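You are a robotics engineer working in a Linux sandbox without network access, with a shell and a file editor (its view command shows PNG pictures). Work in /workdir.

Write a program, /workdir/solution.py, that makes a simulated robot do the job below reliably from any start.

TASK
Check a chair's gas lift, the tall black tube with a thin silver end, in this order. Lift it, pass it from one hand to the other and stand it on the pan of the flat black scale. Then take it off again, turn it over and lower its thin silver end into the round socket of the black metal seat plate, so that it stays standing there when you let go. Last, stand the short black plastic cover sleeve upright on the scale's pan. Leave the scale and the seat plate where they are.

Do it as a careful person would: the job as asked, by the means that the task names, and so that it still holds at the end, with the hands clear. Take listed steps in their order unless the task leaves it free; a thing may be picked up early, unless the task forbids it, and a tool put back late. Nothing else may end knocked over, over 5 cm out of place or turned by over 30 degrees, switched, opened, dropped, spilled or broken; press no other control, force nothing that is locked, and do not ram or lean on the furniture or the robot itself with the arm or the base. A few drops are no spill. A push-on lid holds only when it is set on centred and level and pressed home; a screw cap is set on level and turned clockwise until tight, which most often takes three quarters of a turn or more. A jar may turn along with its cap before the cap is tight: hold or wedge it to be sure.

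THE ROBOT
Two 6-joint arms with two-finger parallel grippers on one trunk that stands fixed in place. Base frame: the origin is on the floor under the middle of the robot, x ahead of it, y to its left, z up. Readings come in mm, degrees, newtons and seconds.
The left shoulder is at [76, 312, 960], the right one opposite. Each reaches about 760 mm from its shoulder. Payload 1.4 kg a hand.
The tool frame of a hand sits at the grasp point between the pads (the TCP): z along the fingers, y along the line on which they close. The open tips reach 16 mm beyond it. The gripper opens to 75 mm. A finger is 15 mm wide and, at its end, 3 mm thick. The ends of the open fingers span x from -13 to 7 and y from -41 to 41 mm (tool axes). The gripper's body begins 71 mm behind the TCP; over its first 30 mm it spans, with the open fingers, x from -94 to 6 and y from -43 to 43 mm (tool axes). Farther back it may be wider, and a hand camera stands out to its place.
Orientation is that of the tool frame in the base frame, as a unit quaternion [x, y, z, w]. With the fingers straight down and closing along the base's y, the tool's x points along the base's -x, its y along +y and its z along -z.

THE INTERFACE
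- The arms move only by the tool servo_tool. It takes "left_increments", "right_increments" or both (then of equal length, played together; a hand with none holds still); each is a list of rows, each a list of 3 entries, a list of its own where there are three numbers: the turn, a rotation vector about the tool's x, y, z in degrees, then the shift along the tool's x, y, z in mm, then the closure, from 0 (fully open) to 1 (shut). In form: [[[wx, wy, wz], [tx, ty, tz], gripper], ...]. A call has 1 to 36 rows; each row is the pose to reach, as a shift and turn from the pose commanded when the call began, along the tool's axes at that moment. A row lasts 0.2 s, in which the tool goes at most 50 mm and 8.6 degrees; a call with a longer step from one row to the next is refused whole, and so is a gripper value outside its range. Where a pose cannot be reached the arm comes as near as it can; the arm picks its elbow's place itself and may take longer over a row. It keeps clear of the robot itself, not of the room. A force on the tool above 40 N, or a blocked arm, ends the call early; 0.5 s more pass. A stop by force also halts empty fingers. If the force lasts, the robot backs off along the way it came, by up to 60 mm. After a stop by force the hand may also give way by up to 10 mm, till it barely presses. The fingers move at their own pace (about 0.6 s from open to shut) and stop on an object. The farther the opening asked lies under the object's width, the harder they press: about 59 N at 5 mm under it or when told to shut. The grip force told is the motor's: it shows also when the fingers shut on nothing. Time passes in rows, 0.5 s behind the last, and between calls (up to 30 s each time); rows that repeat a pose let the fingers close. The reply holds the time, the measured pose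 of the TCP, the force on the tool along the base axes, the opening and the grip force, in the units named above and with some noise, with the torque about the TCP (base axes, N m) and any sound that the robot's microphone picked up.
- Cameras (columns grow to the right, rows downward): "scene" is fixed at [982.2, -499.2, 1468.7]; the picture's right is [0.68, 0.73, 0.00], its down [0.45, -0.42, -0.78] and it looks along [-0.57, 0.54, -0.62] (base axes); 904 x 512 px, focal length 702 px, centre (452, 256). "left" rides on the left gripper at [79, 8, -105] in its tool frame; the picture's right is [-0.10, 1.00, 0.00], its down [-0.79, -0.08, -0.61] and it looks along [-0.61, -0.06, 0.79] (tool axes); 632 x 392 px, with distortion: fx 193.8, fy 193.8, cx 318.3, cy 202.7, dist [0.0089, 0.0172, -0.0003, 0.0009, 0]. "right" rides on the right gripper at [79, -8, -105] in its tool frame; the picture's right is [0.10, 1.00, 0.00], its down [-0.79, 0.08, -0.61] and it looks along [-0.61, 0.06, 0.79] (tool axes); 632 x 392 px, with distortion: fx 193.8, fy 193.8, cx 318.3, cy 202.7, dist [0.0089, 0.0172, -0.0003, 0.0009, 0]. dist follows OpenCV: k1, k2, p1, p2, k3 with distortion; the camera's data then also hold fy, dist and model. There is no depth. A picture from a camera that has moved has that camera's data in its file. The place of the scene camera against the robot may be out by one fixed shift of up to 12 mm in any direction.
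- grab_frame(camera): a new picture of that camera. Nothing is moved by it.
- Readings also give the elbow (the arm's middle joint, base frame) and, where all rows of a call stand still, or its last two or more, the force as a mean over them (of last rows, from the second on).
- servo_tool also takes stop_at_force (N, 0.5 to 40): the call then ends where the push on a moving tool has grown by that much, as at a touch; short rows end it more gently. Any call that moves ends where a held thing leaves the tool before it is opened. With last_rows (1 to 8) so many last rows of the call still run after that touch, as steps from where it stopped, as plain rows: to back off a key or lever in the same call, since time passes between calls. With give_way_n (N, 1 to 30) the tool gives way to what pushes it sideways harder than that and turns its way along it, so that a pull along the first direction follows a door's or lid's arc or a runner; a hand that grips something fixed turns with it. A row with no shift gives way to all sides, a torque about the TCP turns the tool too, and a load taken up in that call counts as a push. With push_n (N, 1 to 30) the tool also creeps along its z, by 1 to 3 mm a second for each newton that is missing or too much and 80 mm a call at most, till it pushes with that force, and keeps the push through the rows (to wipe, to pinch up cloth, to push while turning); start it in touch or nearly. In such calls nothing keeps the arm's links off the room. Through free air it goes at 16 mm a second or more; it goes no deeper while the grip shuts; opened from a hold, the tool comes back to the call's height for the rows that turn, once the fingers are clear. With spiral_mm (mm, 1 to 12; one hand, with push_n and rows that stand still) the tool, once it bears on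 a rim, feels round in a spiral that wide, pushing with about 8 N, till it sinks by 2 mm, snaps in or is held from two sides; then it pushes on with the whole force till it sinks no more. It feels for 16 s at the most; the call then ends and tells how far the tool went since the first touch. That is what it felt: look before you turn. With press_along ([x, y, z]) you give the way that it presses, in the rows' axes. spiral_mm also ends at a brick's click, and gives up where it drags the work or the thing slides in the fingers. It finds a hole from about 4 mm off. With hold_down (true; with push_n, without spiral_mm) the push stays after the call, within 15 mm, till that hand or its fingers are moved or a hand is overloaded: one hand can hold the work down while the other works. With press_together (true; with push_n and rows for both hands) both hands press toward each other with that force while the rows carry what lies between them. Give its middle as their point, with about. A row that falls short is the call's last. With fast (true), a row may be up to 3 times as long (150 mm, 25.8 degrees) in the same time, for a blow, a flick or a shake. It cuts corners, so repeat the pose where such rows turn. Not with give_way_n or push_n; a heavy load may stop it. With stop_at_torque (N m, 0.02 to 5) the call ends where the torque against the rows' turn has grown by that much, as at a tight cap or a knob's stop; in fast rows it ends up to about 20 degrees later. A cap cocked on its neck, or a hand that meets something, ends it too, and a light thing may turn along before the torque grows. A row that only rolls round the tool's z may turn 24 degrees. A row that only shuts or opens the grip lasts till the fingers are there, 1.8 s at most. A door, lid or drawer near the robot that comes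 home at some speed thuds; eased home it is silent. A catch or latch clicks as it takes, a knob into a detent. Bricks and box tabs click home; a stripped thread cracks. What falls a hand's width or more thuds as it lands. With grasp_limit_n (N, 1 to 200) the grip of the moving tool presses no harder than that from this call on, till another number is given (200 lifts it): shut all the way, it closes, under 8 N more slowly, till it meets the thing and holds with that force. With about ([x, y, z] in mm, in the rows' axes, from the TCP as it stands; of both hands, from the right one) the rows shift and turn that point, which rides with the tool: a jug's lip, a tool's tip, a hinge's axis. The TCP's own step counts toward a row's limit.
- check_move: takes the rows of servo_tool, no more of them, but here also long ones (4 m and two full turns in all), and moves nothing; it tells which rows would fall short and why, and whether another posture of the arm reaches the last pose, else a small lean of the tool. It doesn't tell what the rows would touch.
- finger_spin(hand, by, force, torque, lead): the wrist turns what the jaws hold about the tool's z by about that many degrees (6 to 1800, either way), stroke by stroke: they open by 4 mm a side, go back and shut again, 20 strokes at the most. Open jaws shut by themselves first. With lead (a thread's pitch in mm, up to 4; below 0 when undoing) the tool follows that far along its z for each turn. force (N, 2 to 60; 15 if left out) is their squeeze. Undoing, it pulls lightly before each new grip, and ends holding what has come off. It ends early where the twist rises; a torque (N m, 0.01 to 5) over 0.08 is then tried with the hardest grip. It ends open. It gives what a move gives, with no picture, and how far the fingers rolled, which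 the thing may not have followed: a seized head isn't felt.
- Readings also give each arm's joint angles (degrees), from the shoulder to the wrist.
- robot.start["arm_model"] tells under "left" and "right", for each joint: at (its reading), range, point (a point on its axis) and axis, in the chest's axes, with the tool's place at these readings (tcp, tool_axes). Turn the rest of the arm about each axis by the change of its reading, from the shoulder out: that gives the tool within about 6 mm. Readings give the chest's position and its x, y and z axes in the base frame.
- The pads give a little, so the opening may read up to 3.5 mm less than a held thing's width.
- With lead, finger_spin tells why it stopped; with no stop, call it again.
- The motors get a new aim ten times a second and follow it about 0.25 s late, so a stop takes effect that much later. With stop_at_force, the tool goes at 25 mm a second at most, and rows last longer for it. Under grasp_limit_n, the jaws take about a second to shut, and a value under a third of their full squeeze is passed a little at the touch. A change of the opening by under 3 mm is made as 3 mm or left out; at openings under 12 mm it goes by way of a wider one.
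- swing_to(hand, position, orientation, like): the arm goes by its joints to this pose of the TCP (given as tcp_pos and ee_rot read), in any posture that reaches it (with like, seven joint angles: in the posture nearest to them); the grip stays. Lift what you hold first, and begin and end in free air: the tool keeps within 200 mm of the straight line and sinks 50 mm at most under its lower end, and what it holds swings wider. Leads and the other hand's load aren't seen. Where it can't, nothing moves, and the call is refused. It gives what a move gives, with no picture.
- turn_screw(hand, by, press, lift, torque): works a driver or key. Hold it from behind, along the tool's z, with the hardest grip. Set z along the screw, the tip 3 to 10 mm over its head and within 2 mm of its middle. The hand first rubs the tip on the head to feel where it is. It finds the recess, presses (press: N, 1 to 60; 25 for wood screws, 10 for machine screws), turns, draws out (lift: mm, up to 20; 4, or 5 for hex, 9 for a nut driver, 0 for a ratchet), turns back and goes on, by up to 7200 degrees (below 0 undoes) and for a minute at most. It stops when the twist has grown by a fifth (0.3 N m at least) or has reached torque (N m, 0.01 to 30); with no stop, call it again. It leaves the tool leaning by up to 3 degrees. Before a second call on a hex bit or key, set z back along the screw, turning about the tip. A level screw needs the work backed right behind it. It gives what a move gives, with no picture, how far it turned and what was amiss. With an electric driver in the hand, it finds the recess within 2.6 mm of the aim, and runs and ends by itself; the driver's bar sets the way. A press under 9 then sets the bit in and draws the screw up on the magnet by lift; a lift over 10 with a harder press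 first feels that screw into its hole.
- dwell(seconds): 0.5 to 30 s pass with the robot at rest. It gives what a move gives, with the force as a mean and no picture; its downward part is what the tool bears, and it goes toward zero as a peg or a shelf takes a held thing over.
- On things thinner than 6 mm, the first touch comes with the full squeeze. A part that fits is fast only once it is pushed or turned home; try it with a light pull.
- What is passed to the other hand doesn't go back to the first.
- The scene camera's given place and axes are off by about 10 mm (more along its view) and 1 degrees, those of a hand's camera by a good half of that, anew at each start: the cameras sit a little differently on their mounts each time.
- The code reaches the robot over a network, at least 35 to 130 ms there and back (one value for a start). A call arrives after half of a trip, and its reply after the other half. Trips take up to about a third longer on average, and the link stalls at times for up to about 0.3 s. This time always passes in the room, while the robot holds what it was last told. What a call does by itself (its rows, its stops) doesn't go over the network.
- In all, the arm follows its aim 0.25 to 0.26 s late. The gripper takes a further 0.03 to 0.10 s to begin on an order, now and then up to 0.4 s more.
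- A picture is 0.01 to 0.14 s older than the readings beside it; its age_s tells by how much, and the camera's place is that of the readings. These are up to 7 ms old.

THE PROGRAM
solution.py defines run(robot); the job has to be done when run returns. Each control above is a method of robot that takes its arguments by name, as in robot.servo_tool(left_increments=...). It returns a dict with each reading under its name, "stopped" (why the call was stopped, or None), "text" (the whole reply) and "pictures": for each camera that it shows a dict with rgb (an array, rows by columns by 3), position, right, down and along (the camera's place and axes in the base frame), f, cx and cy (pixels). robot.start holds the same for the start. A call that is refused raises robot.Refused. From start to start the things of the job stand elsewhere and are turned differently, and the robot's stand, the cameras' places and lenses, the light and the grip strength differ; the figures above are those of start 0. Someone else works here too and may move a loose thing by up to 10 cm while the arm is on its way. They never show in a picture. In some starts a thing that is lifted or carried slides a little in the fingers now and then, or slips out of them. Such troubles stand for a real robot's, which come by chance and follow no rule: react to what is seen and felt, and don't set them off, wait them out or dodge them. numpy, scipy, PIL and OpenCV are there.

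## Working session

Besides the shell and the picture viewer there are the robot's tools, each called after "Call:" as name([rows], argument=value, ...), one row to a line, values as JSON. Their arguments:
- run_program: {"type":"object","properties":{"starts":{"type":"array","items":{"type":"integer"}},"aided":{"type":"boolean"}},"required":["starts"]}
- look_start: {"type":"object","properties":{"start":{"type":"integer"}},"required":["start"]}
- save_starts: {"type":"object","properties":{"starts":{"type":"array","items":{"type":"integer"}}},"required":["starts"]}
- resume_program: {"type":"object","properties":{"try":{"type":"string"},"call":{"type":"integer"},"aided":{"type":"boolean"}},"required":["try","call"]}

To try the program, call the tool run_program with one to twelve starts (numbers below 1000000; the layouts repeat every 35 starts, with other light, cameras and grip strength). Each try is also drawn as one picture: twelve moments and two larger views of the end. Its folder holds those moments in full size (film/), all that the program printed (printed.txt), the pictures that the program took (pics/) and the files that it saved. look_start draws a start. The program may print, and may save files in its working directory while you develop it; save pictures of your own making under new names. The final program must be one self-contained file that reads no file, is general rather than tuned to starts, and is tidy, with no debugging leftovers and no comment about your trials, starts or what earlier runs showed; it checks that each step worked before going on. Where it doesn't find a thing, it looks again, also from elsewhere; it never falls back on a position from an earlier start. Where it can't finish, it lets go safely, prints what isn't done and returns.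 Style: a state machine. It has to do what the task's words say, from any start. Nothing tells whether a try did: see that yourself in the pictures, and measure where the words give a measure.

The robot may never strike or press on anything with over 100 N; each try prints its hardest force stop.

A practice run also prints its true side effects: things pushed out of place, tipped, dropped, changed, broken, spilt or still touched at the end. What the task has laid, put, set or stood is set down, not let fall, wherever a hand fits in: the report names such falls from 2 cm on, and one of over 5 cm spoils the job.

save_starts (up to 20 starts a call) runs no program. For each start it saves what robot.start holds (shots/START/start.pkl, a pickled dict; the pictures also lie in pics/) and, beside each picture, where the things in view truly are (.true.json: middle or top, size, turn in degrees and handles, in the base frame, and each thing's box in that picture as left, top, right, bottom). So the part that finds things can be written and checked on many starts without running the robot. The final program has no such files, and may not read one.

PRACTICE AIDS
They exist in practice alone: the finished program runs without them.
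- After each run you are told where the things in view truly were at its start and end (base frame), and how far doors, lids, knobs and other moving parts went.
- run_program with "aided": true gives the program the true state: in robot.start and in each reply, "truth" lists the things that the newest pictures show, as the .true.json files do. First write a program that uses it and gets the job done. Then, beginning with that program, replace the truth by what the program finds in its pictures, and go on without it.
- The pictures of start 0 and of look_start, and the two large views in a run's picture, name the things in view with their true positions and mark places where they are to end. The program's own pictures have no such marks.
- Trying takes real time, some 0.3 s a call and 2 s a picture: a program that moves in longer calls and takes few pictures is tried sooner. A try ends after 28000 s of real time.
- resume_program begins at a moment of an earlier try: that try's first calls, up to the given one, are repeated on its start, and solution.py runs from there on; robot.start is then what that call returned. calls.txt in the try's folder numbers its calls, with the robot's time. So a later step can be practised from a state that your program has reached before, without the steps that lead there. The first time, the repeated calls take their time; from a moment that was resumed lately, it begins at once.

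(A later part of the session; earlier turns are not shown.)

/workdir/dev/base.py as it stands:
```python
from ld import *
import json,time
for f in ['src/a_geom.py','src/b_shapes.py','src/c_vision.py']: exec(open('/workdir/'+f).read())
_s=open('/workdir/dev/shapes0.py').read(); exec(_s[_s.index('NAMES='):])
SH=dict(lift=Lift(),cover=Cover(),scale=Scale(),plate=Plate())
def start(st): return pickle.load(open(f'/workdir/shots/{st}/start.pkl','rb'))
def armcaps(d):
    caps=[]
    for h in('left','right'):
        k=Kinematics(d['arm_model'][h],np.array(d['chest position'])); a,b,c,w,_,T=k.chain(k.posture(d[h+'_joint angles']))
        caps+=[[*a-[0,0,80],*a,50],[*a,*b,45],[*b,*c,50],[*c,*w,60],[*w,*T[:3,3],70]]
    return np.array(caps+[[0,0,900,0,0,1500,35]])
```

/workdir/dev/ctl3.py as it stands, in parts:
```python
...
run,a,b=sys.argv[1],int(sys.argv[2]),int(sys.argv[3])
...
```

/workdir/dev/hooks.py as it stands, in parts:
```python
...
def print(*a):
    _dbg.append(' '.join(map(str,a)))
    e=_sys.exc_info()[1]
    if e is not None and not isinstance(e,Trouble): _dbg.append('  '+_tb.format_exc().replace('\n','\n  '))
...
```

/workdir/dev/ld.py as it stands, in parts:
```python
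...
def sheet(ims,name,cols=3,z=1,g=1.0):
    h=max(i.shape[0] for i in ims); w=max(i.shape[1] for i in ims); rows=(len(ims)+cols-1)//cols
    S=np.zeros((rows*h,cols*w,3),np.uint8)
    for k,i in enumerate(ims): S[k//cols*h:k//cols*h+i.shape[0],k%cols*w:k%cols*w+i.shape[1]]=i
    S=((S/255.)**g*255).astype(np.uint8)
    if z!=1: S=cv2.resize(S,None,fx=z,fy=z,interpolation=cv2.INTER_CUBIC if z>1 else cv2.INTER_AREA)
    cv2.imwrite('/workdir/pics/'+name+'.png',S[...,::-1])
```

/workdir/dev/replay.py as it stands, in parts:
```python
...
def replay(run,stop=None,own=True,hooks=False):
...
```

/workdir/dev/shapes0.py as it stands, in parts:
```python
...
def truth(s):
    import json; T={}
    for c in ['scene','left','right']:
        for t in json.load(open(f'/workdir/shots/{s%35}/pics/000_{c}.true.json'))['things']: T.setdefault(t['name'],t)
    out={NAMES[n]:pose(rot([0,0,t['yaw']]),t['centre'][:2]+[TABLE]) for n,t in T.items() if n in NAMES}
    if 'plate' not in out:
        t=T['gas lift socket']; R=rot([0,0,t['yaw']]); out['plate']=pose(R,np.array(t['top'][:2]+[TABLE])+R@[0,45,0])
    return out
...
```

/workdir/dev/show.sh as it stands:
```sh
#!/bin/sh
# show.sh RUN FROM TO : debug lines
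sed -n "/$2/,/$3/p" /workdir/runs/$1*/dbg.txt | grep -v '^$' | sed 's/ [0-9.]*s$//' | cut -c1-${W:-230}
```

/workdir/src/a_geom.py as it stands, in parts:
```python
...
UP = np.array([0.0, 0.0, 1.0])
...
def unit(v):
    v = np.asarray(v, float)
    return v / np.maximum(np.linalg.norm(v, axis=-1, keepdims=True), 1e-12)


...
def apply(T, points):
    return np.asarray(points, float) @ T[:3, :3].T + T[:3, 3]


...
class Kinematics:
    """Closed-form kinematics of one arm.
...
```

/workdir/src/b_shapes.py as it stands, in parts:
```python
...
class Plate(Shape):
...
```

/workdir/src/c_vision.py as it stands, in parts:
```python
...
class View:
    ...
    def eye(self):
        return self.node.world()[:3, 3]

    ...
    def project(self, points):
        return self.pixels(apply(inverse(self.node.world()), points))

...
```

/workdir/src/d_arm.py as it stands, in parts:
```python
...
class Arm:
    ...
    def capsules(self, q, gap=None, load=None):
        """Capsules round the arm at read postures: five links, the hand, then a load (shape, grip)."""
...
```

Call:
run_program(starts=[11,15,27,0], aided=true)

```text
start 11: the program ran to its end; ended at 548 s after 289 calls; force stops 0; side effects: none; picture: runs/012_start11/film.png
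truly, at the start (base frame, mm): gas lift middle [411.0, 218.0, 860.0], turned -108.0 degrees; parts scale pan top [493.0, 40.0, 733.0], turned -90.0 degrees; gas lift socket top [415.0, -256.0, 746.0], turned -16.0 degrees; gas lift cover middle [730.0, -67.0, 746.0], turned 85.0 degrees; tilt tension knob middle [443.0, -163.0, 764.0], turned to 0.0 degrees (shut 0.0, open 720.0); seat plate middle [428.0, -213.0, 746.0], turned -16.0 degrees; parts scale tare button middle [389.0, -15.0, 734.0], slid to -0.0 (shut 0.0, open 2.0); parts scale middle [475.0, 40.0, 724.0], turned -90.0 degrees; height lever middle [589.0, -307.0, 746.0], turned to -0.0 degrees (shut 0.0, open 6.0)
truly, at the end (base frame, mm): gas lift middle [415.0, -260.0, 889.0], turned 157.0 degrees; gas lift socket top [415.0, -260.0, 746.0], turned -16.0 degrees; gas lift cover middle [498.0, 44.0, 764.0], turned 139.0 degrees
truly, parts that move: tilt tension knob turns from 0 (shut) to 720 (open) degrees: 0 at the start, 0 to 0 on the way, 0 at the end; parts scale tare button slides from 0 (shut) to 2 (open) mm: -0 at the start, -0 to -0 on the way, -0 at the end; height lever turns from 0 (shut) to 6 (open) degrees: -0 at the start, -0 to -0 on the way, -0 at the end; inner sleeve of the cover slides from 0 (shut) to 46 (open) mm: -0 at the start, -0 to -0 on the way, -0 at the end; middle sleeve of the cover slides from 0 (shut) to 46 (open) mm: -0 at the start, -0 to -0 on the way, -0 at the end; top drawer slides from 0 (shut) to 380 (open) mm: 0 at the start, 0 to 0 on the way, 0 at the end; pack release turns from 0 (shut) to 12 (open) degrees: -0 at the start, -0 to -0 on the way, -0 at the end
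Trouble in take_lift: stopped in row 6 (left hand): the held thing left the tool; the commanded pose is now th
Trouble in take_cover: stopped in row 9 (right hand): the arm was blocked (forearm on something outside); the 
Trouble in take_cover: the right fingers didn't close on the cover sleeve
Trouble in recover: the cover sleeve has been moved
OK

start 15: the program ran to its end; ended at 411 s after 198 calls; force stops 0; side effects: none; picture: runs/012_start15/film.png
truly, at the start (base frame, mm): gas lift middle [330.0, 20.0, 860.0], turned -78.0 degrees; parts scale pan top [522.0, -15.0, 733.0], turned -45.0 degrees; gas lift socket top [774.0, -255.0, 746.0], turned 37.0 degrees; gas lift cover middle [705.0, 258.0, 746.0], turned 5.0 degrees; parts scale tare button middle [487.0, -128.0, 734.0], slid to -0.0 (shut 0.0, open 2.0); parts scale middle [509.0, -28.0, 724.0], turned -45.0 degrees; short screw middle [442.0, 462.0, 790.0], turned -60.0 degrees; short screw middle [553.0, 418.0, 790.0], turned -60.0 degrees
truly, at the end (base frame, mm): gas lift middle [774.0, -255.0, 890.0], turned 102.0 degrees; gas lift socket top [774.0, -255.0, 746.0], turned 37.0 degrees; gas lift cover middle [526.0, -19.0, 764.0], turned -26.0 degrees; long screw middle [277.0, 567.0, 786.0], turned -60.0 degrees; short screw middle [442.0, 462.0, 790.0], turned -60.0 degrees; long screw middle [371.0, 633.0, 800.0], turned 145.0 degrees
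truly, parts that move: parts scale tare button slides from 0 (shut) to 2 (open) mm: -0 at the start, -0 to -0 on the way, -0 at the end; tilt tension knob turns from 0 (shut) to 720 (open) degrees: 0 at the start, 0 to 0 on the way, 0 at the end; inner sleeve of the cover slides from 0 (shut) to 46 (open) mm: -0 at the start, -0 to -0 on the way, -0 at the end; middle sleeve of the cover slides from 0 (shut) to 46 (open) mm: -0 at the start, -0 to -0 on the way, -0 at the end; height lever turns from 0 (shut) to 6 (open) degrees: -0 at the start, -0 to -0 on the way, -0 at the end; driver bit turns from 0 (shut) to 360 (open) degrees: -0 at the start, -0 to -0 on the way, -0 at the end; driver trigger slides from 0 (shut) to 7 (open) mm: -0 at the start, -0 to -0 on the way, -0 at the end; pack release turns from 0 (shut) to 12 (open) degrees: -0 at the start, -0 to -0 on the way, -0 at the end
OK

start 27: the program ran to its end; ended at 387 s after 196 calls; force stops 0; side effects: none; picture: runs/012_start27/film.png
truly, at the start (base frame, mm): gas lift middle [482.0, 298.0, 860.0], turned -26.0 degrees; parts scale pan top [421.0, 40.0, 733.0], turned -90.0 degrees; gas lift socket top [466.0, -278.0, 746.0], turned 84.0 degrees; gas lift cover middle [586.0, -2.0, 746.0], turned 146.0 degrees; parts scale tare button middle [317.0, -15.0, 734.0], slid to -0.0 (shut 0.0, open 2.0); tilt tension knob middle [369.0, -267.0, 764.0], turned to 0.0 degrees (shut 0.0, open 720.0); parts scale middle [403.0, 40.0, 724.0], turned -90.0 degrees; height lever middle [486.0, -98.0, 746.0], turned to -0.0 degrees (shut 0.0, open 6.0); seat plate middle [421.0, -273.0, 746.0], turned 84.0 degrees; inner sleeve of the cover middle [586.0, -2.0, 762.0], slid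 to -0.0 (shut 0.0, open 46.0); middle sleeve of the cover middle [586.0, -2.0, 754.0], slid to -0.0 (shut 0.0, open 46.0)
truly, at the end (base frame, mm): gas lift middle [466.0, -278.0, 889.0], turned 121.0 degrees; gas lift socket top [466.0, -278.0, 746.0], turned 84.0 degrees; gas lift cover middle [425.0, 47.0, 764.0], turned 124.0 degrees; tilt tension knob middle [369.0, -267.0, 764.0], turned to 0.0 degrees (shut 0.0, open 720.0); seat plate middle [421.0, -273.0, 746.0], turned 84.0 degrees
truly, parts that move: parts scale tare button slides from 0 (shut) to 2 (open) mm: -0 at the start, -0 to -0 on the way, -0 at the end; tilt tension knob turns from 0 (shut) to 720 (open) degrees: 0 at the start, 0 to 0 on the way, 0 at the end; height lever turns from 0 (shut) to 6 (open) degrees: -0 at the start, -0 to -0 on the way, -0 at the end; inner sleeve of the cover slides from 0 (shut) to 46 (open) mm: -0 at the start, -0 to -0 on the way, -0 at the end; middle sleeve of the cover slides from 0 (shut) to 46 (open) mm: -0 at the start, -0 to -0 on the way, -0 at the end; driver bit turns from 0 (shut) to 360 (open) degrees: -0 at the start, -0 to -0 on the way, -0 at the end; top drawer slides from 0 (shut) to 380 (open) mm: 0 at the start, 0 to 0 on the way, 0 at the end; pack release turns from 0 (shut) to 12 (open) degrees: -0 at the start, -0 to -0 on the way, -0 at the end
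OK

start 0: the program ran to its end; ended at 383 s after 213 calls; force stops 0; side effects: none; picture: runs/012_start0/film.png
truly, at the start (base frame, mm): gas lift middle [431.0, 230.0, 860.0], turned -27.0 degrees; parts scale pan top [472.0, 40.0, 733.0], turned -90.0 degrees; gas lift socket top [401.0, -255.0, 746.0], turned -82.0 degrees; gas lift cover middle [800.0, 103.0, 746.0], turned 116.0 degrees; parts scale tare button middle [368.0, -15.0, 734.0], slid to -0.0 (shut 0.0, open 2.0); parts scale middle [454.0, 40.0, 724.0], turned -90.0 degrees; seat plate middle [446.0, -248.0, 746.0], turned -82.0 degrees; tilt tension knob middle [497.0, -241.0, 764.0], turned to 0.0 degrees (shut 0.0, open 720.0)
truly, at the end (base frame, mm): gas lift middle [401.0, -255.0, 892.0], turned 128.0 degrees; parts scale pan top [472.0, 40.0, 733.0], turned -90.0 degrees; gas lift socket top [401.0, -255.0, 746.0], turned -82.0 degrees; gas lift cover middle [800.0, 103.0, 746.0], turned 116.0 degrees; height lever middle [426.0, -434.0, 746.0], turned to -0.0 degrees (shut 0.0, open 6.0)
truly, parts that move: parts scale tare button slides from 0 (shut) to 2 (open) mm: -0 at the start, -0 to -0 on the way, -0 at the end; tilt tension knob turns from 0 (shut) to 720 (open) degrees: 0 at the start, 0 to 0 on the way, 0 at the end; height lever turns from 0 (shut) to 6 (open) degrees: -0 at the start, -0 to -0 on the way, -0 at the end; inner sleeve of the cover slides from 0 (shut) to 46 (open) mm: -0 at the start, -0 to -0 on the way, -0 at the end; middle sleeve of the cover slides from 0 (shut) to 46 (open) mm: -0 at the start, -0 to -0 on the way, -0 at the end; driver bit turns from 0 (shut) to 360 (open) degrees: -0 at the start, -0 to -0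 on the way, -0 at the end; driver trigger slides from 0 (shut) to 7 (open) mm: -0 at the start, -0 to -0 on the way, -0 at the end; top drawer slides from 0 (shut) to 380 (open) mm: 0 at the start, 0 to 0 on the way, 0 at the end
in take_cover: no hand reaches the cover sleeve
Trouble in take_cover: no hand reaches the cover sleeve
Trouble in take_cover: no hand reaches the cover sleeve
Trouble in take_cover: no hand reaches the cover sleeve
Trouble in take_cover: no hand reaches the cover sleeve
Trouble in take_cover: no hand reaches the cover sleeve
Trouble in take_cover: no hand reaches the cover sleeve
Trouble in take_cover: no hand reaches the cover sleeve
Trouble in take_cover: no hand reaches the cover sleeve
Trouble in take_cover: no hand reaches the cover sleeve
Not done: standing the cover sleeve on the scale
```

```bash
cd /workdir; W=175 sh dev/show.sh 012_start11 'STATE take_cover' 'STATE inspect'; echo ======; W=175 sh dev/show.sh 012_start0 'STATE take_cover' 'STATE recover' | head -20; tail -3 runs/012_start0/dbg.txt
```

```text
STATE take_cover 210 t 377.4
  hold left -inf None
  hold right -0.2 [3.0 0.0 40.0] dip 34
  212 go l 1 [42, -15, 0, 85, 0, 0] [-2.1 -0.4 0.0][-0.1 0.2 0.2]
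  213 go r 2 [19, 58, -22, -2, 2, -1] [-2.0 3.5 1.8][0.0 0.1 -0.2]
  L215 sr se:96/- sc:-/- co:99/86 ga:87/- | [730.1 -67.9 746.0] t0.0 err [0.1 -0.9 0.0] 0
  216 go r 2 [19, 62, -20, -9, 2, -2] [-1.3 3.1 1.3][-0.1 -0.1 0.5]
  L218 sr se:96/- sc:91/- co:99/83 ga:84/- | [730.1 -67.8 746.0] t0.0 err [0.1 -0.8 0.0] 0
  219 line r [0.7 -1.3 0.9][0.1 0.0 -0.1]
  L221 sr se:95/- sc:97/- co:96/67 ga:83/- | [730.1 -67.9 746.0] t0.0 err [0.1 -0.9 0.0] 0
Trouble in take_cover: stopped in row 9 (right hand): the arm was blocked (forearm on something outside); the commanded pose is now the measured one
STATE recover 222 t 408.2
  224 line r [-0.2 -4.1 -12.0][-0.4 0.9 -0.4]
  L227 slr se:96/-/- sc:-/-/- co:100/-/85 ga:85/-/- | [415.4 -256.9 891.0] t180.0 err [0.4 -0.9 2.0] 180 tip [0.7 -0.3 31.0]
STATE take_cover 227 t 413.9
  hold left -inf None
  hold right 3.0 [3.0 0.0 40.0] dip 34
  228 go r 2 [19, 62, -19, -10, -1, 1] [-2.0 -3.0 0.0][-0.6 0.5 -0.7]
  L230 sr se:96/- sc:92/- co:99/84 ga:85/- | [730.0 -67.7 746.0] t0.0 err [-0.0 -0.7 0.0] 0
  231 line r [0.4 1.0 0.1][-0.1 -0.2 0.3]
  232 line r [2.6 0.1 4.3][0.4 -0.8 -0.0]
  L234 sr se:96/- sc:98/- co:99/66 ga:82/- | [730.1 -67.7 746.0] t0.0 err [0.1 -0.7 0.0] 0
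  235 line r [7.6 28.5 45.8][1.9 -5.1 2.2]
  L237 sr se:94/- sc:86/- co:97/71 ga:65/- | [729.6 -67.8 746.0] t0.0 err [0.6 -0.8 0.0] 0
  238 line r [8.2 30.4 43.8][1.8 -5.4 2.2]
  239 line r [8.3 29.7 42.3][1.9 -5.3 1.9]
  240 line r [7.8 29.7 41.6][2.1 -5.2 2.2]
  241 grip r 1.0 0.0
Trouble in take_cover: the right fingers didn't close on the cover sleeve
STATE recover 241 t 456.7
  243 grip r 0.0 74.5
  244 line r [-1.0 2.0 -2.0][-0.3 0.4 -0.0]
  find cover sleeve 0.74 [714.8 -87.9 715.0][0.0 0.0 1.0]
  L247 slr se:95/-/- sc:-/-/- co:99/-/87 ga:81/-/- | [415.8 -258.5 891.0] t180.0 err [0.8 1.5 2.0] 180 tip [0.4 -0.4 31.0]
Trouble in recover: the cover sleeve has been moved
STATE recover 247 t 465.7
  249 line r [-0.3 -0.9 0.1][0.0 -0.0 0.1]
  L252 slr se:96/-/- sc:80/-/- co:99/-/85 ga:81/-/- | [416.0 -258.8 891.0] t180.0 err [1.0 1.2 2.0] 180 tip [0.6 -0.4 31.0]
STATE take_cover 252 t 472.4
  hold left -inf None
  hold right 6.8 [3.0 0.0 40.0] dip 34
  253 go r 2 [22, 58, -13, -12, -13, 9] [-0.4 0.3 -1.0][0.2 -0.0 -0.1]
  L255 sr se:96/- sc:77/- co:99/73 ga:81/- | [714.6 -86.2 746.0] t0.0 err [0.6 1.8 0.0] 0
  256 line r [1.1 0.7 2.3][0.1 -0.1 -0.0]
  L258 sr se:96/- sc:95/- co:98/62 ga:80/- | [714.5 -86.3 746.0] t0.0 err [0.5 1.7 0.0] 0
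  259 line r [2.0 2.2 6.8][0.2 -0.7 -0.1]
  L261 sr se:95/- sc:99/- co:94/81 ga:72/- | [714.5 -86.3 746.0] t0.0 err [0.5 1.7 0.0] 0
  262 line r [2.3 1.8 7.7][0.3 -0.5 -0.1]
  263 line r [1.1 2.5 4.9][0.3 -0.6 -0.0]
  264 line r [0.8 3.0 5.1][0.3 -0.2 0.2]
  265 grip r 1.0 67.2
  267 line r [2.6 -0.0 3.9][0.3 -0.7 -0.2]
  L269 sr se:96/- sc:92/- co:92/82 ga:77/- | [717.1 -82.9 796.5] t0.5 err [0.1 1.1 0.5] 0 s45 dip34 dep4
STATE stand_cover 269 t 506.5
  271 go r 3 [35, 40, 16, -22, 14, -10] [-0.7 -0.7 -2.0][0.2 0.2 0.0]
  L273 sr se:94/- sc:97/96 co:91/78 ga:63/- | [492.4 39.2 808.4] t0.7 err [0.4 1.2 0.4] 0 s45 dip34 dep4
  274 line r [-1.2 -0.6 -1.8][-0.4 0.4 0.0]
  L276 sr se:94/- sc:96/93 co:73/82 ga:63/- | [491.4 40.0 776.2] t1.0 err [-0.6 1.0 0.2] 1 s45 dip33 dep4
  277 line r [4.5 2.2 8.4][0.9 -1.0 -0.1]
  L280 sr se:94/- sc:89/98 co:70/76 ga:63/- | [497.7 45.3 764.4] t0.6 err [-0.3 0.3 -0.6] 1 s45 dip32 dep4
  281 grip r 0.0 75.0
  282 line r [1.6 0.4 2.8][0.1 -0.3 -0.3]
  L284 sr se:94/- sc:93/94 co:79/79 ga:62/- | [497.9 45.3 764.0] t0.0 err [-0.1 1.3 0.0] 0
STATE inspect 284 t 535.2
======
STATE take_cover 150 t 287.6
  hold left -inf None
  hold right -inf None
Trouble in take_cover: no hand reaches the cover sleeve
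STATE recover 150 t 287.6
STATE take_cover 154 t 292.0
  hold left -inf None
  hold right -inf None
Trouble in take_cover: no hand reaches the cover sleeve
STATE recover 154 t 292.0
STATE take_cover 158 t 296.8
  hold left -inf None
  hold right -inf None
Trouble in take_cover: no hand reaches the cover sleeve
STATE recover 158 t 296.8
STATE take_cover 162 t 301.6
  hold left -inf None
  hold right -inf None
Trouble in take_cover: no hand reaches the cover sleeve
STATE recover 162 t 301.6
Not done: standing the cover sleeve on the scale
  left law [10.0 9.5 10.3 10.0 10.0 10.0 3.1 3.7 2.9 2.9 3.1 0.7 0.4 0.6 0.4 0.4 0.4 0.4 0.3 3.1 -2.0 -0.3 -4.6 2.6] err [1.1 0.6 -0.2 -1.9 -3.8 -1.9 -10.2 5.6 1.0 -0.1 -0.1 -0.2]
  right law [10.0 10.1 9.9 10.4 10.3 10.0 1.1 3.2 3.6 2.7 4.1 2.6 0.4 0.7 0.5 0.3 0.4 0.4 -0.6 1.6 -4.5 2.6 0.8 0.3] err [0.1 0.2 0.5 -1.3 0.1 -2.3 1.7 2.4 2.0 -0.2 -0.3 0.2]
```

View /workdir/runs/012_start11/film.png

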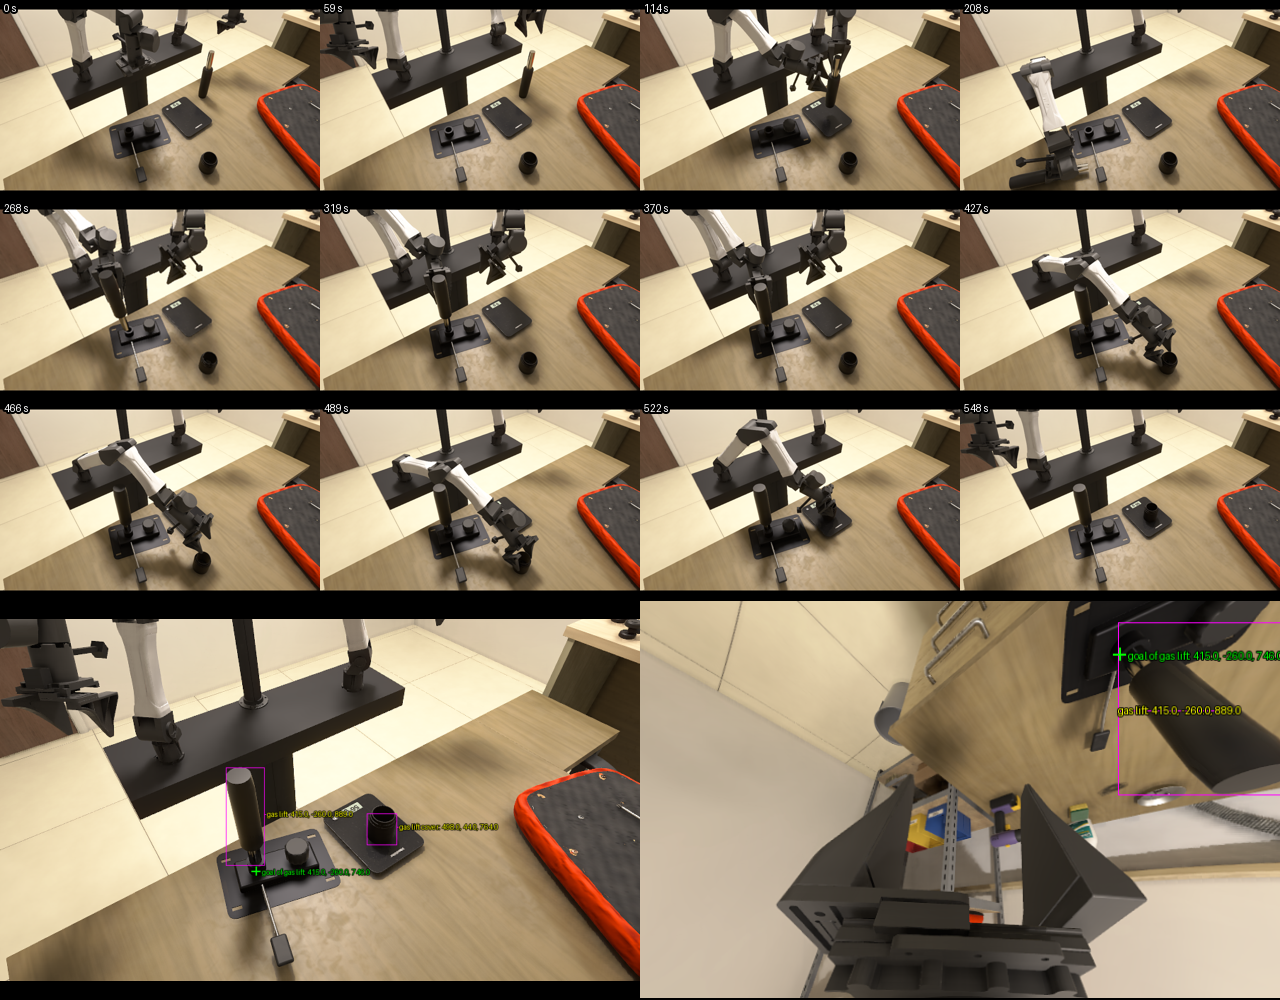

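```bash
cd /workdir && cat dev/replay.py dev/fake.py dev/ld.py; sed -n '/^def draw/,$p' dev/shapes0.py
```

```text
"""replay(run): runs the current sources against the logged replies; returns the job at the point of divergence/end"""
from base import *
import sys,os,traceback
class End(Exception): pass
class Replay:
    class Refused(Exception): pass
    def __init__(s,log,stop=None): s.all=log; s.start=log[0][2]; s.log=[log[0]]; s.stop=stop or len(log)
    def __getattr__(s,name):
        def g(**k):
            i=len(s.log)
            if i>=min(len(s.all),s.stop): raise End(f'end at {i}')
            if s.all[i][0]!=name or (name=='grab_frame' and s.all[i][1]!=k): raise End(f'diverged at {i}: {name} vs {s.all[i][0]}')
            s.log.append(s.all[i]); return s.all[i][2]
        return g
def replay(run,stop=None,own=True,hooks=False):
    d=glob.glob(f'/workdir/runs/{run}*')[0]
    src=open(d+'/solution.py').read() if own else open('/workdir/solution.py').read()
    if not hooks: src=src[:src.index('# ---- development hooks')]
    G={}; os.makedirs('/tmp/rp',exist_ok=True); os.chdir('/tmp/rp'); open('/tmp/rp/sol.py','w').write(src); exec(compile(src,'/tmp/rp/sol.py','exec'),G)
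    r=Replay(load(run),stop); J=G['Job'](r); loc=[]
    try: J.run()
    except Exception as e:
        print('replay:',repr(e)); loc=[f.f_locals for f,_ in traceback.walk_tb(e.__traceback__)]
    return J,G,loc
"""A kinematic stand-in for the robot, to exercise planning and the state machine without pictures."""
from base import *
import sys,io
for f in sorted(glob.glob('/workdir/src/[d-h]_*.py')): exec(open(f).read())
def play(commands,**o):
    for a,c in commands.items():
        a.aim=c[-1]; q=a.aim.copy()
        for _ in range(3): q=a.aim-(a.command(q)-q)
        a.q=q; a.place_hand()
        if a.load is not None:
            W=a.W; T=a.load.world(); sh=a.load.shape
            if T[2,2]<-.9: low=W.tip()[2]-31
            else: P,pt=levelled(sh,T); low=pt[2]-(0 if upright(T) else sh.RADIUS)-TABLE-18*(W.beside(Scale,pt[None])[0]<0)
            if low<0: a.q=a.posture_for(raised(a.hand.world(),-low))[0]; a.place_hand()
        a.gap=75 if not a.closure else a.want
class FakeRobot:
    class Refused(Exception): pass
    def __init__(s,st): s.start=start(st)
def fake(st,edit=None,verbose=False):
    J=Job(FakeRobot(st)); W=J.world; T=truth(st)
    if edit: edit(T)
    for k in T: W.rest(SH[k],T[k],.5)
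    log=[]
    for a in J.arms: a.W=W; a.learn=lambda *x:None; a.law[:,1:3]=1e-3; a.sample_view=W.view(a.name,J.robot.start['pictures'][a.name])
    W.views={c:W.view(c,J.robot.start['pictures'][c]) for c in ('scene','right','left')}
    W.look=lambda *c:[]; W.confirms=lambda *a:True; W.shown=lambda *a:1
    def chart():
        c=W.cells; ok=(c[:,0]>270)&(c[:,0]<900)&(c[:,1]>-750)&(c[:,1]<350)&(W.beside(Scale,c)>10)&(W.beside(Plate,c)>15)&~((c[:,0]>720)&(c[:,1]<-550))
        W.bare=ok.reshape(W.bare.shape); W.room=10*cv2.distanceTransform(np.pad(W.bare.astype(np.uint8),1),cv2.DIST_L2,5)-5; return J.decide
    J.chart=chart; J.survey=J.decide
    co=J.close_on
    def close_on(arm,body,grip,spin):
        arm.want=2*(14 if inverse(grip)[2,3]>191 else body.shape.RADIUS); co(arm,body,grip,spin)
        G=inverse(grip); log.append(f'{arm.name[0]}:{G[2,3]:.0f}/{-np.degrees(np.arcsin(G[2,2])):.0f}/{G[0,3]:.0f} e{ease_of(arm,arm.q):.0f}')
    J.close_on=close_on
    lg=J.let_go
    def let_go(arm,T,mm): log.append(f'@{T[0,3]:.0f},{T[1,3]:.0f} e{ease_of(arm,arm.q):.0f}'+(f' c{np.linalg.norm(apply(inverse(W.things[Scale].world()),T[:3,3])[:2]-[0,18]):.0f}' if abs(T[2,3]-733)<1 else '')); return lg(arm,T,mm)
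    J.let_go=let_go
    state=J.decide; t0=time.time(); n=0
    while state is not None and n<40:
        n+=1
        if verbose and state.__name__!='decide': log.append(state.__name__)
        try: state=state()
        except Trouble as e: log.append(f'TROUBLE {state.__name__} {e}'); break
    return J,' | '.join(log)+f' {time.time()-t0:.0f}s'
if __name__=='__main__':
    for st in map(int,sys.argv[1:]): print(st,fake(st)[1],flush=True)
import pickle,glob,numpy as np,cv2
np.set_printoptions(precision=2,suppress=True,linewidth=170)
def load(run):
    f=glob.glob(f'/workdir/runs/{run}*/**/log.pkl',recursive=True)[0]; return pickle.load(open(f,'rb'))
def pics(log): return [(i,c,p) for i,(n,k,o,t) in enumerate(log) for c,p in o['pictures'].items()]
def sheet(ims,name,cols=3,z=1,g=1.0):
    h=max(i.shape[0] for i in ims); w=max(i.shape[1] for i in ims); rows=(len(ims)+cols-1)//cols
    S=np.zeros((rows*h,cols*w,3),np.uint8)
    for k,i in enumerate(ims): S[k//cols*h:k//cols*h+i.shape[0],k%cols*w:k%cols*w+i.shape[1]]=i
    S=((S/255.)**g*255).astype(np.uint8)
    if z!=1: S=cv2.resize(S,None,fx=z,fy=z,interpolation=cv2.INTER_CUBIC if z>1 else cv2.INTER_AREA)
    cv2.imwrite('/workdir/pics/'+name+'.png',S[...,::-1])
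def draw(view,sightings,z=2,g=.7,box=None):
    a=cv2.resize(((view.rgb/255.)**g*255).astype(np.uint8),None,fx=z,fy=z,interpolation=cv2.INTER_CUBIC)
    for s in sightings:
        if s.view is view:
            s.measure(2)
            for u,e,c in zip(s.uv,s.edge,s.clarity):
                ok=np.linalg.norm(u-e)<1 and c>.25
                cv2.circle(a,tuple(((u+.5)*z*16-8).astype(int)),12,(0,255,0) if ok else (255,0,0),-1,cv2.LINE_AA,4)
    return a if box is None else a[box[1]*z:box[3]*z,box[0]*z:box[2]*z]
```

```bash
cd /workdir && cat > dev/caps.py <<'EOF'
"""caps.py RUN call... : overlay the arm capsules on the scene picture"""
from replay import *
run=sys.argv[1]; ims=[]
for stop in map(int,sys.argv[2:]):
    J,G,loc=replay(run,stop+1)
    W=J.world; v=W.views['scene']; a=J.right
    below,room=G['rooms'](W,a,a.q); print(stop,'q',a.q,'aim',a.aim,'room',room[:5])
    z=2; im=cv2.resize(((v.rgb/255.)**.7*255).astype(np.uint8),None,fx=z,fy=z,interpolation=cv2.INTER_CUBIC)
    for arm in J.arms:
      for c in arm.capsules(arm.q)[:5]:
        pts=[]
        for e in (c[:3],c[3:6]):
            d=unit(e-v.eye()); u=unit(np.cross(d,UP)); w=np.cross(d,u); t=np.linspace(0,6.28,40)[:,None]
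            pts.append(v.project(e+c[6]*(np.cos(t)*u+np.sin(t)*w)))
        h=cv2.convexHull(((np.concatenate(pts)+.5)*z).astype(np.int32)); cv2.polylines(im,[h],True,(0,255,0),1,cv2.LINE_AA)
    ims.append(im[100:800,300:1200])
sheet(ims,'caps',cols=2)
EOF
cd dev && python3 caps.py 012_start11 221 237 2>&1 | tail; python3 - <<'EOF'
from base import *
s=start(0); k=Kinematics(s['arm_model']['left'],np.array(s['chest position']))
print({n:getattr(k,n) for n in 'low high foot out upper fore crank wrist hand'.split()})
EOF
```

```text
Trouble in take_lift: stopped in row 6 (left hand): the held thing left the tool; the commanded pose is now the measured one
replay: End('end at 222')
221 q [ 18.73  72.47 -36.33  -3.62   2.01  -1.4 ] aim [ 18.57  73.18 -36.94  -2.89   2.09  -1.01] room [ 38.92  10.46 113.85 121.1   -3.54]
Trouble in take_lift: stopped in row 6 (left hand): the held thing left the tool; the commanded pose is now the measured one
Trouble in take_cover: stopped in row 9 (right hand): the arm was blocked (forearm on something outside); the commanded pose is now the measured one
replay: End('end at 238')
237 q [ 21.07  84.22 -62.81   5.38  -0.31  -0.1 ] aim [ 19.37  87.61 -62.66   8.25  -0.36   0.05] room [ 41.4   24.19 112.4  115.4   -1.91]
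{'low': array([-173.,  -88.,  -88.,  -88.,  -88., -118.]), 'high': array([148., 118.,  85.,  88.,  88., 118.]), 'foot': array([ 60.1, 300.2, 960. ]), 'out': np.float64(19.961196804799727), 'upper': np.float64(264.02258410037507), 'fore': np.float64(252.17593063595706), 'crank': np.float64(13.750034788596674), 'wrist': np.float64(73.93595504941874), 'hand': array([ 44.03,   0.  , 166.33])}
```

View /workdir/pics/caps.png

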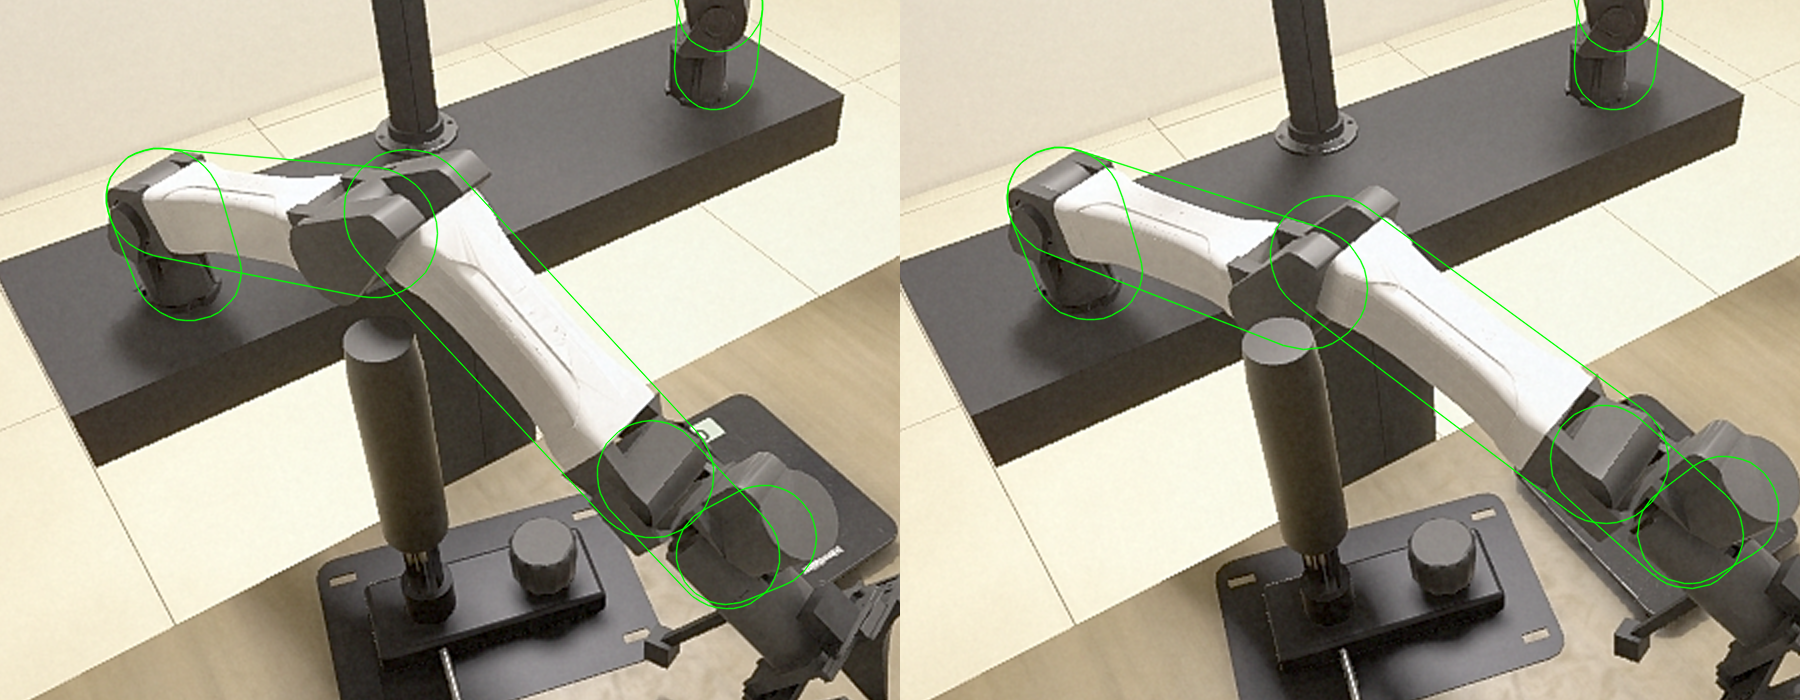

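```bash
cd /workdir/dev && cat ctl3.py exp1.py; python3 ctl3.py 010_start13 150 175 2>&1 | tail -30; cat > t9.py <<'EOF'
from base import *
for st in range(35):
    T=truth(st); s=start(st); c=np.array(s['chest position'])
    p=T['cover'][:3,3] if 'cover' in T else None
    if p is None: print(T.keys()); break
    k=[Kinematics(s['arm_model'][n],c) for n in ('left','right')]
    d=[np.linalg.norm((p-a.foot)[:2]) for a in k]; so=apply(T['plate'],Plate.SOCKET)
    print(st,p[:2].round(),np.round(d),'lift beside right line',round(float(np.cross(unit((p-k[1].foot)[:2]),(so-k[1].foot)[:2]))),round(float(unit((p-k[1].foot)[:2])@(so-k[1].foot)[:2])),'left',round(float(np.cross(unit((p-k[0].foot)[:2]),(so-k[0].foot)[:2]))))
EOF
python3 t9.py 2>/dev/null
```

```text
from replay import *
import sys
run,a,b=sys.argv[1],int(sys.argv[2]),int(sys.argv[3])
d=glob.glob(f'/workdir/runs/{run}*')[0]; src=open(d+'/solution.py').read(); src=src[:src.index('# ---- development hooks')]
G={}; exec(src,G); r=Replay(load(run),b); out=[]
f=G['Arm'].follow
def g(s,path,*x,**k):
    q0=s.q.copy(); a0=s.aim.copy(); f(s,path,*x,**k)
    if len(r.log)>a and s.name==(sys.argv[4] if len(sys.argv)>4 else 'right'):
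        F=lambda v:' '.join(f'{x:5.2f}' for x in v)
        print(len(r.log)-1,'aim',F(s.aim),'|miss',F(s.q-path[-1]),'| lead',F(s.aim-s.q-s.sag(s.q,s.carried())*s.bearing))
G['Arm'].follow=g
J=G['Job'](r)
try: J.run()
except End as e: print(np.round(J.right.law.T,2), J.right.q)

# ---- experiment
_log=_pk.load(open('/workdir/runs/010_start15/log.pkl','rb')); _N=134
class _Pre:
    def __init__(s,robot): s._r=robot; s.start=_log[0][2]; s.Refused=robot.Refused; s.i=0
    def __getattr__(s,name):
        def g(**k):
            s.i+=1
            if s.i<=_N: assert _log[s.i][0]==name; return _log[s.i][2]
            return getattr(s._r,name)(**k)
        return g
_run=run
def run(robot): _run(_Pre(robot))
class _Done(BaseException): pass
def _follow(self,path,mm,tail,creep,rest):
    corners = np.r_[[self.q], path]
    dense = np.concatenate([[self.q]] + [between(a, b, 1.0)[1:] for a, b in zip(corners, corners[1:])])
    resting, anchor = self.command(self.q), self.q
    ways = [np.clip((self.aim - resting) / (self.command(self.q, 1.0) - resting), -1, 1)]
    for q in dense[1:]:
        moves = np.abs(q - anchor) > 0.04
        ways.append(np.where(moves, np.sign(q - anchor), ways[-1]))
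        anchor = np.where(moves, q, anchor)
    commands = np.r_[[self.aim], self.command(dense[1:], np.array(ways[1:]))]
    P=self.kin.forward(commands)
    steps = np.array([gap_between(a, b) for a, b in zip(P, P[1:])]) / [1, .2]
    way = np.r_[0, np.cumsum(np.linalg.norm(steps, axis=1) + 1e-6)]
    s=[way[-1]]
    while s[-1]>0: s.append(s[-1]-min(mm,creep if way[-1]-s[-1]<tail else creep+.5*(way[-1]-s[-1]-tail)))
    at=np.interp(s[-2::-1]+[way[-1]]*rest,way,np.arange(len(way)))
    play({self: np.column_stack([np.interp(at, np.arange(len(dense)), column) for column in commands.T])})
    return len(at)
def _exp(J,goal):
    a=J.right; F=lambda v:' '.join(f'{x:5.2f}' for x in v)
    for mm,tail,creep,rest in((7,0,2.3,0),(7,10,1.0,0),(4,6,.5,0),(12,0,6,0),(7,0,2.3,10)):
        print('pace',mm,tail,creep,rest); L=[];T=[]
        for k in range(5):
            for h in (84,72):
                G=goal(h); here=a.hand.world()
                path = a.posture_for(np.array([blend(here, G, s) for s in np.linspace(0, 1, 13)[1:]]))[0]
                n=_follow(a,path,mm,tail,creep,rest)
                lead=a.aim-a.q-a.sag(a.q,a.carried())
                print('  ',h,n,F(lead),_f(J.world.tip()))
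                if h==72: L.append(lead); T.append(J.world.tip())
        print('mean',F(np.mean(L,0)),'sd',F(np.std(L,0)),'tip',F(np.std(T,0)))
    raise _Done()
Job.find_socket=_exp
_r2=run
def run(robot):
    try: _r2(robot)
    except _Done: pass
151 aim 18.32 12.28 44.18 -57.89  0.79  1.72 |miss  0.07 -0.25  0.50 -0.93 -0.18 -0.00 | lead -0.16  0.93  0.17 -0.11  0.28 -0.09
158 aim 17.95 -3.75 60.66 -41.26  1.26  1.49 |miss  0.31 -0.36 -0.07 -0.29 -0.33  0.11 | lead -0.39 -0.43  0.53  0.33  0.58 -0.20
161 aim -42.37 -14.32 -0.42 85.31  0.07  0.22 |miss -0.40  0.58  0.27 -0.31  0.30 -0.10 | lead  0.02  0.10 -0.69  0.62 -0.24  0.32
[[ 1.    0.99  0.99  1.    1.01  1.  ]
 [ 0.06  0.47  0.52  0.5   0.26  0.22]
 [ 0.04  0.07  0.06  0.03  0.04  0.04]
 [ 0.02 -0.29 -0.14  0.07  0.05  0.1 ]] [-42.4  -14.42   0.16  84.68   0.3   -0.1 ]
0 [800. 103.] [766. 842.] lift beside right line -123 322 left -448
1 [678. -24.] [698. 677.] lift beside right line -262 369 left -404
2 [759. -28.] [772. 750.] lift beside right line -122 401 left -337
3 [610. 151.] [570. 711.] lift beside right line -152 311 left -414
4 [693.  29.] [689. 713.] lift beside right line -201 345 left -412
5 [633.  58.] [622. 676.] lift beside right line -167 377 left -341
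6 [761.  47.] [745. 782.] lift beside right line -143 343 left -416
7 [ 760. -120.] [816. 723.] lift beside right line -222 405 left -382
8 [665. -61.] [704. 650.] lift beside right line -227 464 left -286
9 [759. -15.] [767. 755.] lift beside right line -115 359 left -366
10 [696.  37.] [688. 720.] lift beside right line -114 363 left -348
11 [730. -67.] [764. 709.] lift beside right line -75 350 left -317
12 [727.  43.] [715. 750.] lift beside right line -204 422 left -381
13 [788. 121.] [750. 841.] lift beside right line -93 471 left -324
14 [725. -87.] [769. 698.] lift beside right line -136 393 left -317
15 [705. 258.] [646. 853.] lift beside right line -433 569 left -507
16 [720.  35.] [711. 740.] lift beside right line -165 389 left -373
17 [729.  -3.] [734. 732.] lift beside right line -113 307 left -393
18 [ 684. -155.] [772. 641.] lift beside right line -125 378 left -281
19 [ 799. -155.] [868. 753.] lift beside right line -207 476 left -340
20 [721.  30.] [714. 739.] lift beside right line -101 483 left -259
21 [611. -28.] [641. 614.] lift beside right line -218 378 left -317
22 [745.  20.] [740. 756.] lift beside right line -177 404 left -378
23 [758.  -1.] [760. 760.] lift beside right line -181 505 left -309
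24 [674. -26.] [695. 672.] lift beside right line -242 391 left -371
25 [663.  42.] [656. 693.] lift beside right line -121 303 left -384
26 [734.  36.] [724. 753.] lift beside right line -158 290 left -449
27 [586.  -2.] [606. 605.] lift beside right line -181 364 left -299
28 [625.  42.] [621. 660.] lift beside right line -175 347 left -357
29 [ 658. -124.] [733. 623.] lift beside right line -56 366 left -237
30 [741.  50.] [725. 765.] lift beside right line -171 448 left -349
31 [641.  33.] [639. 670.] lift beside right line -222 350 left -389
32 [608. -72.] [662. 594.] lift beside right line -174 310 left -333
33 [ 682. -125.] [753. 646.] lift beside right line -62 358 left -261
34 [678. -81.] [726. 656.] lift beside right line -141 463 left -238
```

```bash
cd /workdir/dev && python3 ctl3.py 010_start13 160 185 left 2>&1 | tail -30; W=175 sh show.sh 010_start13 'STATE take_cover' 'STATE stand_cover' | head -30; cat rows.py; cat base.py
```

```text
162 aim -13.59 59.51 -15.63 -26.97 -1.40  0.02 |miss  0.23 -0.62  0.19  0.26 -0.58 -0.04 | lead -0.04  1.21  0.17 -0.97  0.68 -0.38
165 aim -13.63 65.28 -14.13 -33.96 -0.71  0.83 |miss -0.04  0.03  0.04 -0.47  0.33 -0.30 | lead -0.01  1.08  0.14 -0.47  0.29  0.33
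168 aim -14.15 75.72 -33.02 -24.65 -1.56  1.12 |miss -0.30 -0.26  1.56 -1.04  0.07 -0.16 | lead -0.10  1.36 -1.63  1.14 -0.35  0.42
171 aim -14.19 90.14 -61.67 -10.77 -1.74  1.14 |miss -0.03 -2.14  1.90 -0.92  0.19  0.17 | lead -0.07  3.48 -3.47  2.03 -0.54  0.24
176 aim -14.28 92.08 -66.99 -8.41 -1.55  0.56 |miss  0.02 -1.49  3.52 -1.80 -0.10  0.03 | lead -0.14  2.83 -5.08  2.91 -0.25 -0.23
179 aim -14.14 82.33 -58.52 -9.71 -1.31  0.90 |miss  0.04  1.19 -0.27  0.97 -0.01 -0.00 | lead -0.11 -1.06 -0.27  0.16  0.00  0.10
182 aim -19.79 38.79 25.90 -46.73 -35.94 15.02 |miss -0.18  0.37 -0.32 -0.94  0.35  0.08 | lead  0.04  0.81  0.03  0.10 -0.71  0.32
[[ 1.    0.99  0.99  1.    1.01  1.  ]
 [ 0.06  0.47  0.52  0.5   0.26  0.22]
 [ 0.04  0.07  0.06  0.03  0.04  0.04]
 [ 0.02 -0.29 -0.14  0.07  0.05  0.1 ]] [-42.4  -14.32  -0.01  84.71   0.3   -0.1 ]
STATE take_cover 160 t 268.0
  hold left -2.5 [3.0 0.0 56.0] dip 21
  hold right -inf None
  161 go r 2 [-42, -15, 0, 85, 0, 0] [1.1 -1.9 -3.0][0.5 0.2 -0.2]
  162 go l 1 [-14, 59, -16, -26, -2, 0] [0.1 1.0 4.8][-0.3 -0.1 -0.3]
  L164 sl se:91/- sc:79/- ga:73/- co:98/79 | [787.8 119.9 746.0] t0.0 err [-0.2 -1.1 0.0] 0
  165 go l 1 [-14, 64, -14, -33, -1, 1] [0.8 0.1 1.1][-0.3 -0.3 0.4]
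  L167 sl se:91/- sc:79/- ga:73/- co:93/79 | [787.9 119.7 746.0] t0.0 err [-0.1 -1.3 0.0] 0
  168 line l [-4.4 -2.7 -4.8][-0.1 0.3 -0.2]
  L170 sl se:91/- sc:80/- ga:74/- co:94/75 | [787.9 119.7 746.0] t0.0 err [-0.1 -1.3 0.0] 0
  171 line l [2.4 -0.3 15.1][-0.1 -1.2 0.1]
  L173 sl se:91/- sc:79/- ga:74/- co:89/17 | [788.0 119.8 746.0] t0.0 err [0.0 -1.2 0.0] 0
  L175 sl se:91/- sc:80/- ga:74/- co:97/87 | [788.0 119.9 746.0] t0.0 err [-0.0 -1.1 0.0] 0
  176 line l [-2.3 0.6 -2.6][0.0 0.2 -0.1]
  177 grip l 1.0 67.0
  179 line l [-4.1 1.5 -16.2][0.4 1.8 0.0]
  reconsidered
  L181 sl se:91/- sc:79/- ga:75/- co:96/79 | [789.3 120.4 768.8] t2.2 err [-0.7 0.4 -3.2] 2 s64 dip19 dep-5
STATE stand_cover 181 t 300.0
STATE take_cover 229 t 387.7
  hold left 14.0 [3.0 0.0 34.0] dip 45
  hold right 14.1 [3.0 0.0 34.0] dip 45
  231 go r 2 [34, 37, 2, 6, 0, 0] [-1.1 1.0 0.4][-0.1 -0.2 0.1]
  L233 sr se:92/74 sc:82/92 ga:72/- co:57/88 | [546.8 36.2 764.0] t0.0 err [-0.2 -0.8 0.0] 0
  234 go r 1 [34, 42, 4, -1, 1, 1] [0.9 0.1 -1.4][-0.2 -0.0 -0.1]
  L236 sr se:92/74 sc:93/98 ga:70/- co:63/81 | [546.9 36.3 764.0] t0.0 err [-0.1 -0.7 0.0] 0
  237 line r [1.3 0.5 0.9][-0.0 -0.2 0.1]
  L239 sr se:91/72 sc:73/96 ga:73/- co:62/61 | [546.9 36.2 764.0] t0.0 err [-0.1 -0.8 0.0] 0
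  240 line r [-1.4 -0.8 -0.2][0.2 -0.1 -0.1]
  L242 sr se:91/69 sc:85/93 ga:74/- co:55/76 | [546.7 36.3 764.0] t0.0 err [-0.3 -0.7 0.0] 0
from replay import *
run=sys.argv[1]; d=glob.glob(f'/workdir/runs/{run}*')[0]
src=open(d+'/solution.py').read(); src=src[:src.index('# ---- development hooks')]
G={}; exec(src,G); W=G['World']; look=W.look; rows=[]
def lk(w,*c):
    look(w,*c)
    for n in c:
        a=w.arms[n]; sh=[w.shown(b,[w.views[n]]) for b in w.things.values() if b is not a.load]
        hits=sum(np.prod(s) for s in sh); count=sum(s[1] for s in sh)
        rows.append(dict(arm=n,i=len(w.robot.log)-1,q=a.q.copy(),T=a.hand.world(),cov=a.hand.root@a.hand.root.T,hits=hits,count=count,bearing=a.bearing,sag=a.sag(a.q,a.carried())*a.bearing))
W.look=lk
try: G['Job'](Replay(load(run))).run()
except Exception as e: pass
pickle.dump(rows,open(f'/workdir/dev/rows/{run}.pk','wb'))
from ld import *
import json,time
for f in ['src/a_geom.py','src/b_shapes.py','src/c_vision.py']: exec(open('/workdir/'+f).read())
_s=open('/workdir/dev/shapes0.py').read(); exec(_s[_s.index('NAMES='):])
SH=dict(lift=Lift(),cover=Cover(),scale=Scale(),plate=Plate())
def start(st): return pickle.load(open(f'/workdir/shots/{st}/start.pkl','rb'))
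def armcaps(d):
    caps=[]
    for h in('left','right'):
        k=Kinematics(d['arm_model'][h],np.array(d['chest position'])); a,b,c,w,_,T=k.chain(k.posture(d[h+'_joint angles']))
        caps+=[[*a-[0,0,80],*a,50],[*a,*b,45],[*b,*c,50],[*c,*w,60],[*w,*T[:3,3],70]]
    return np.array(caps+[[0,0,900,0,0,1500,35]])
```

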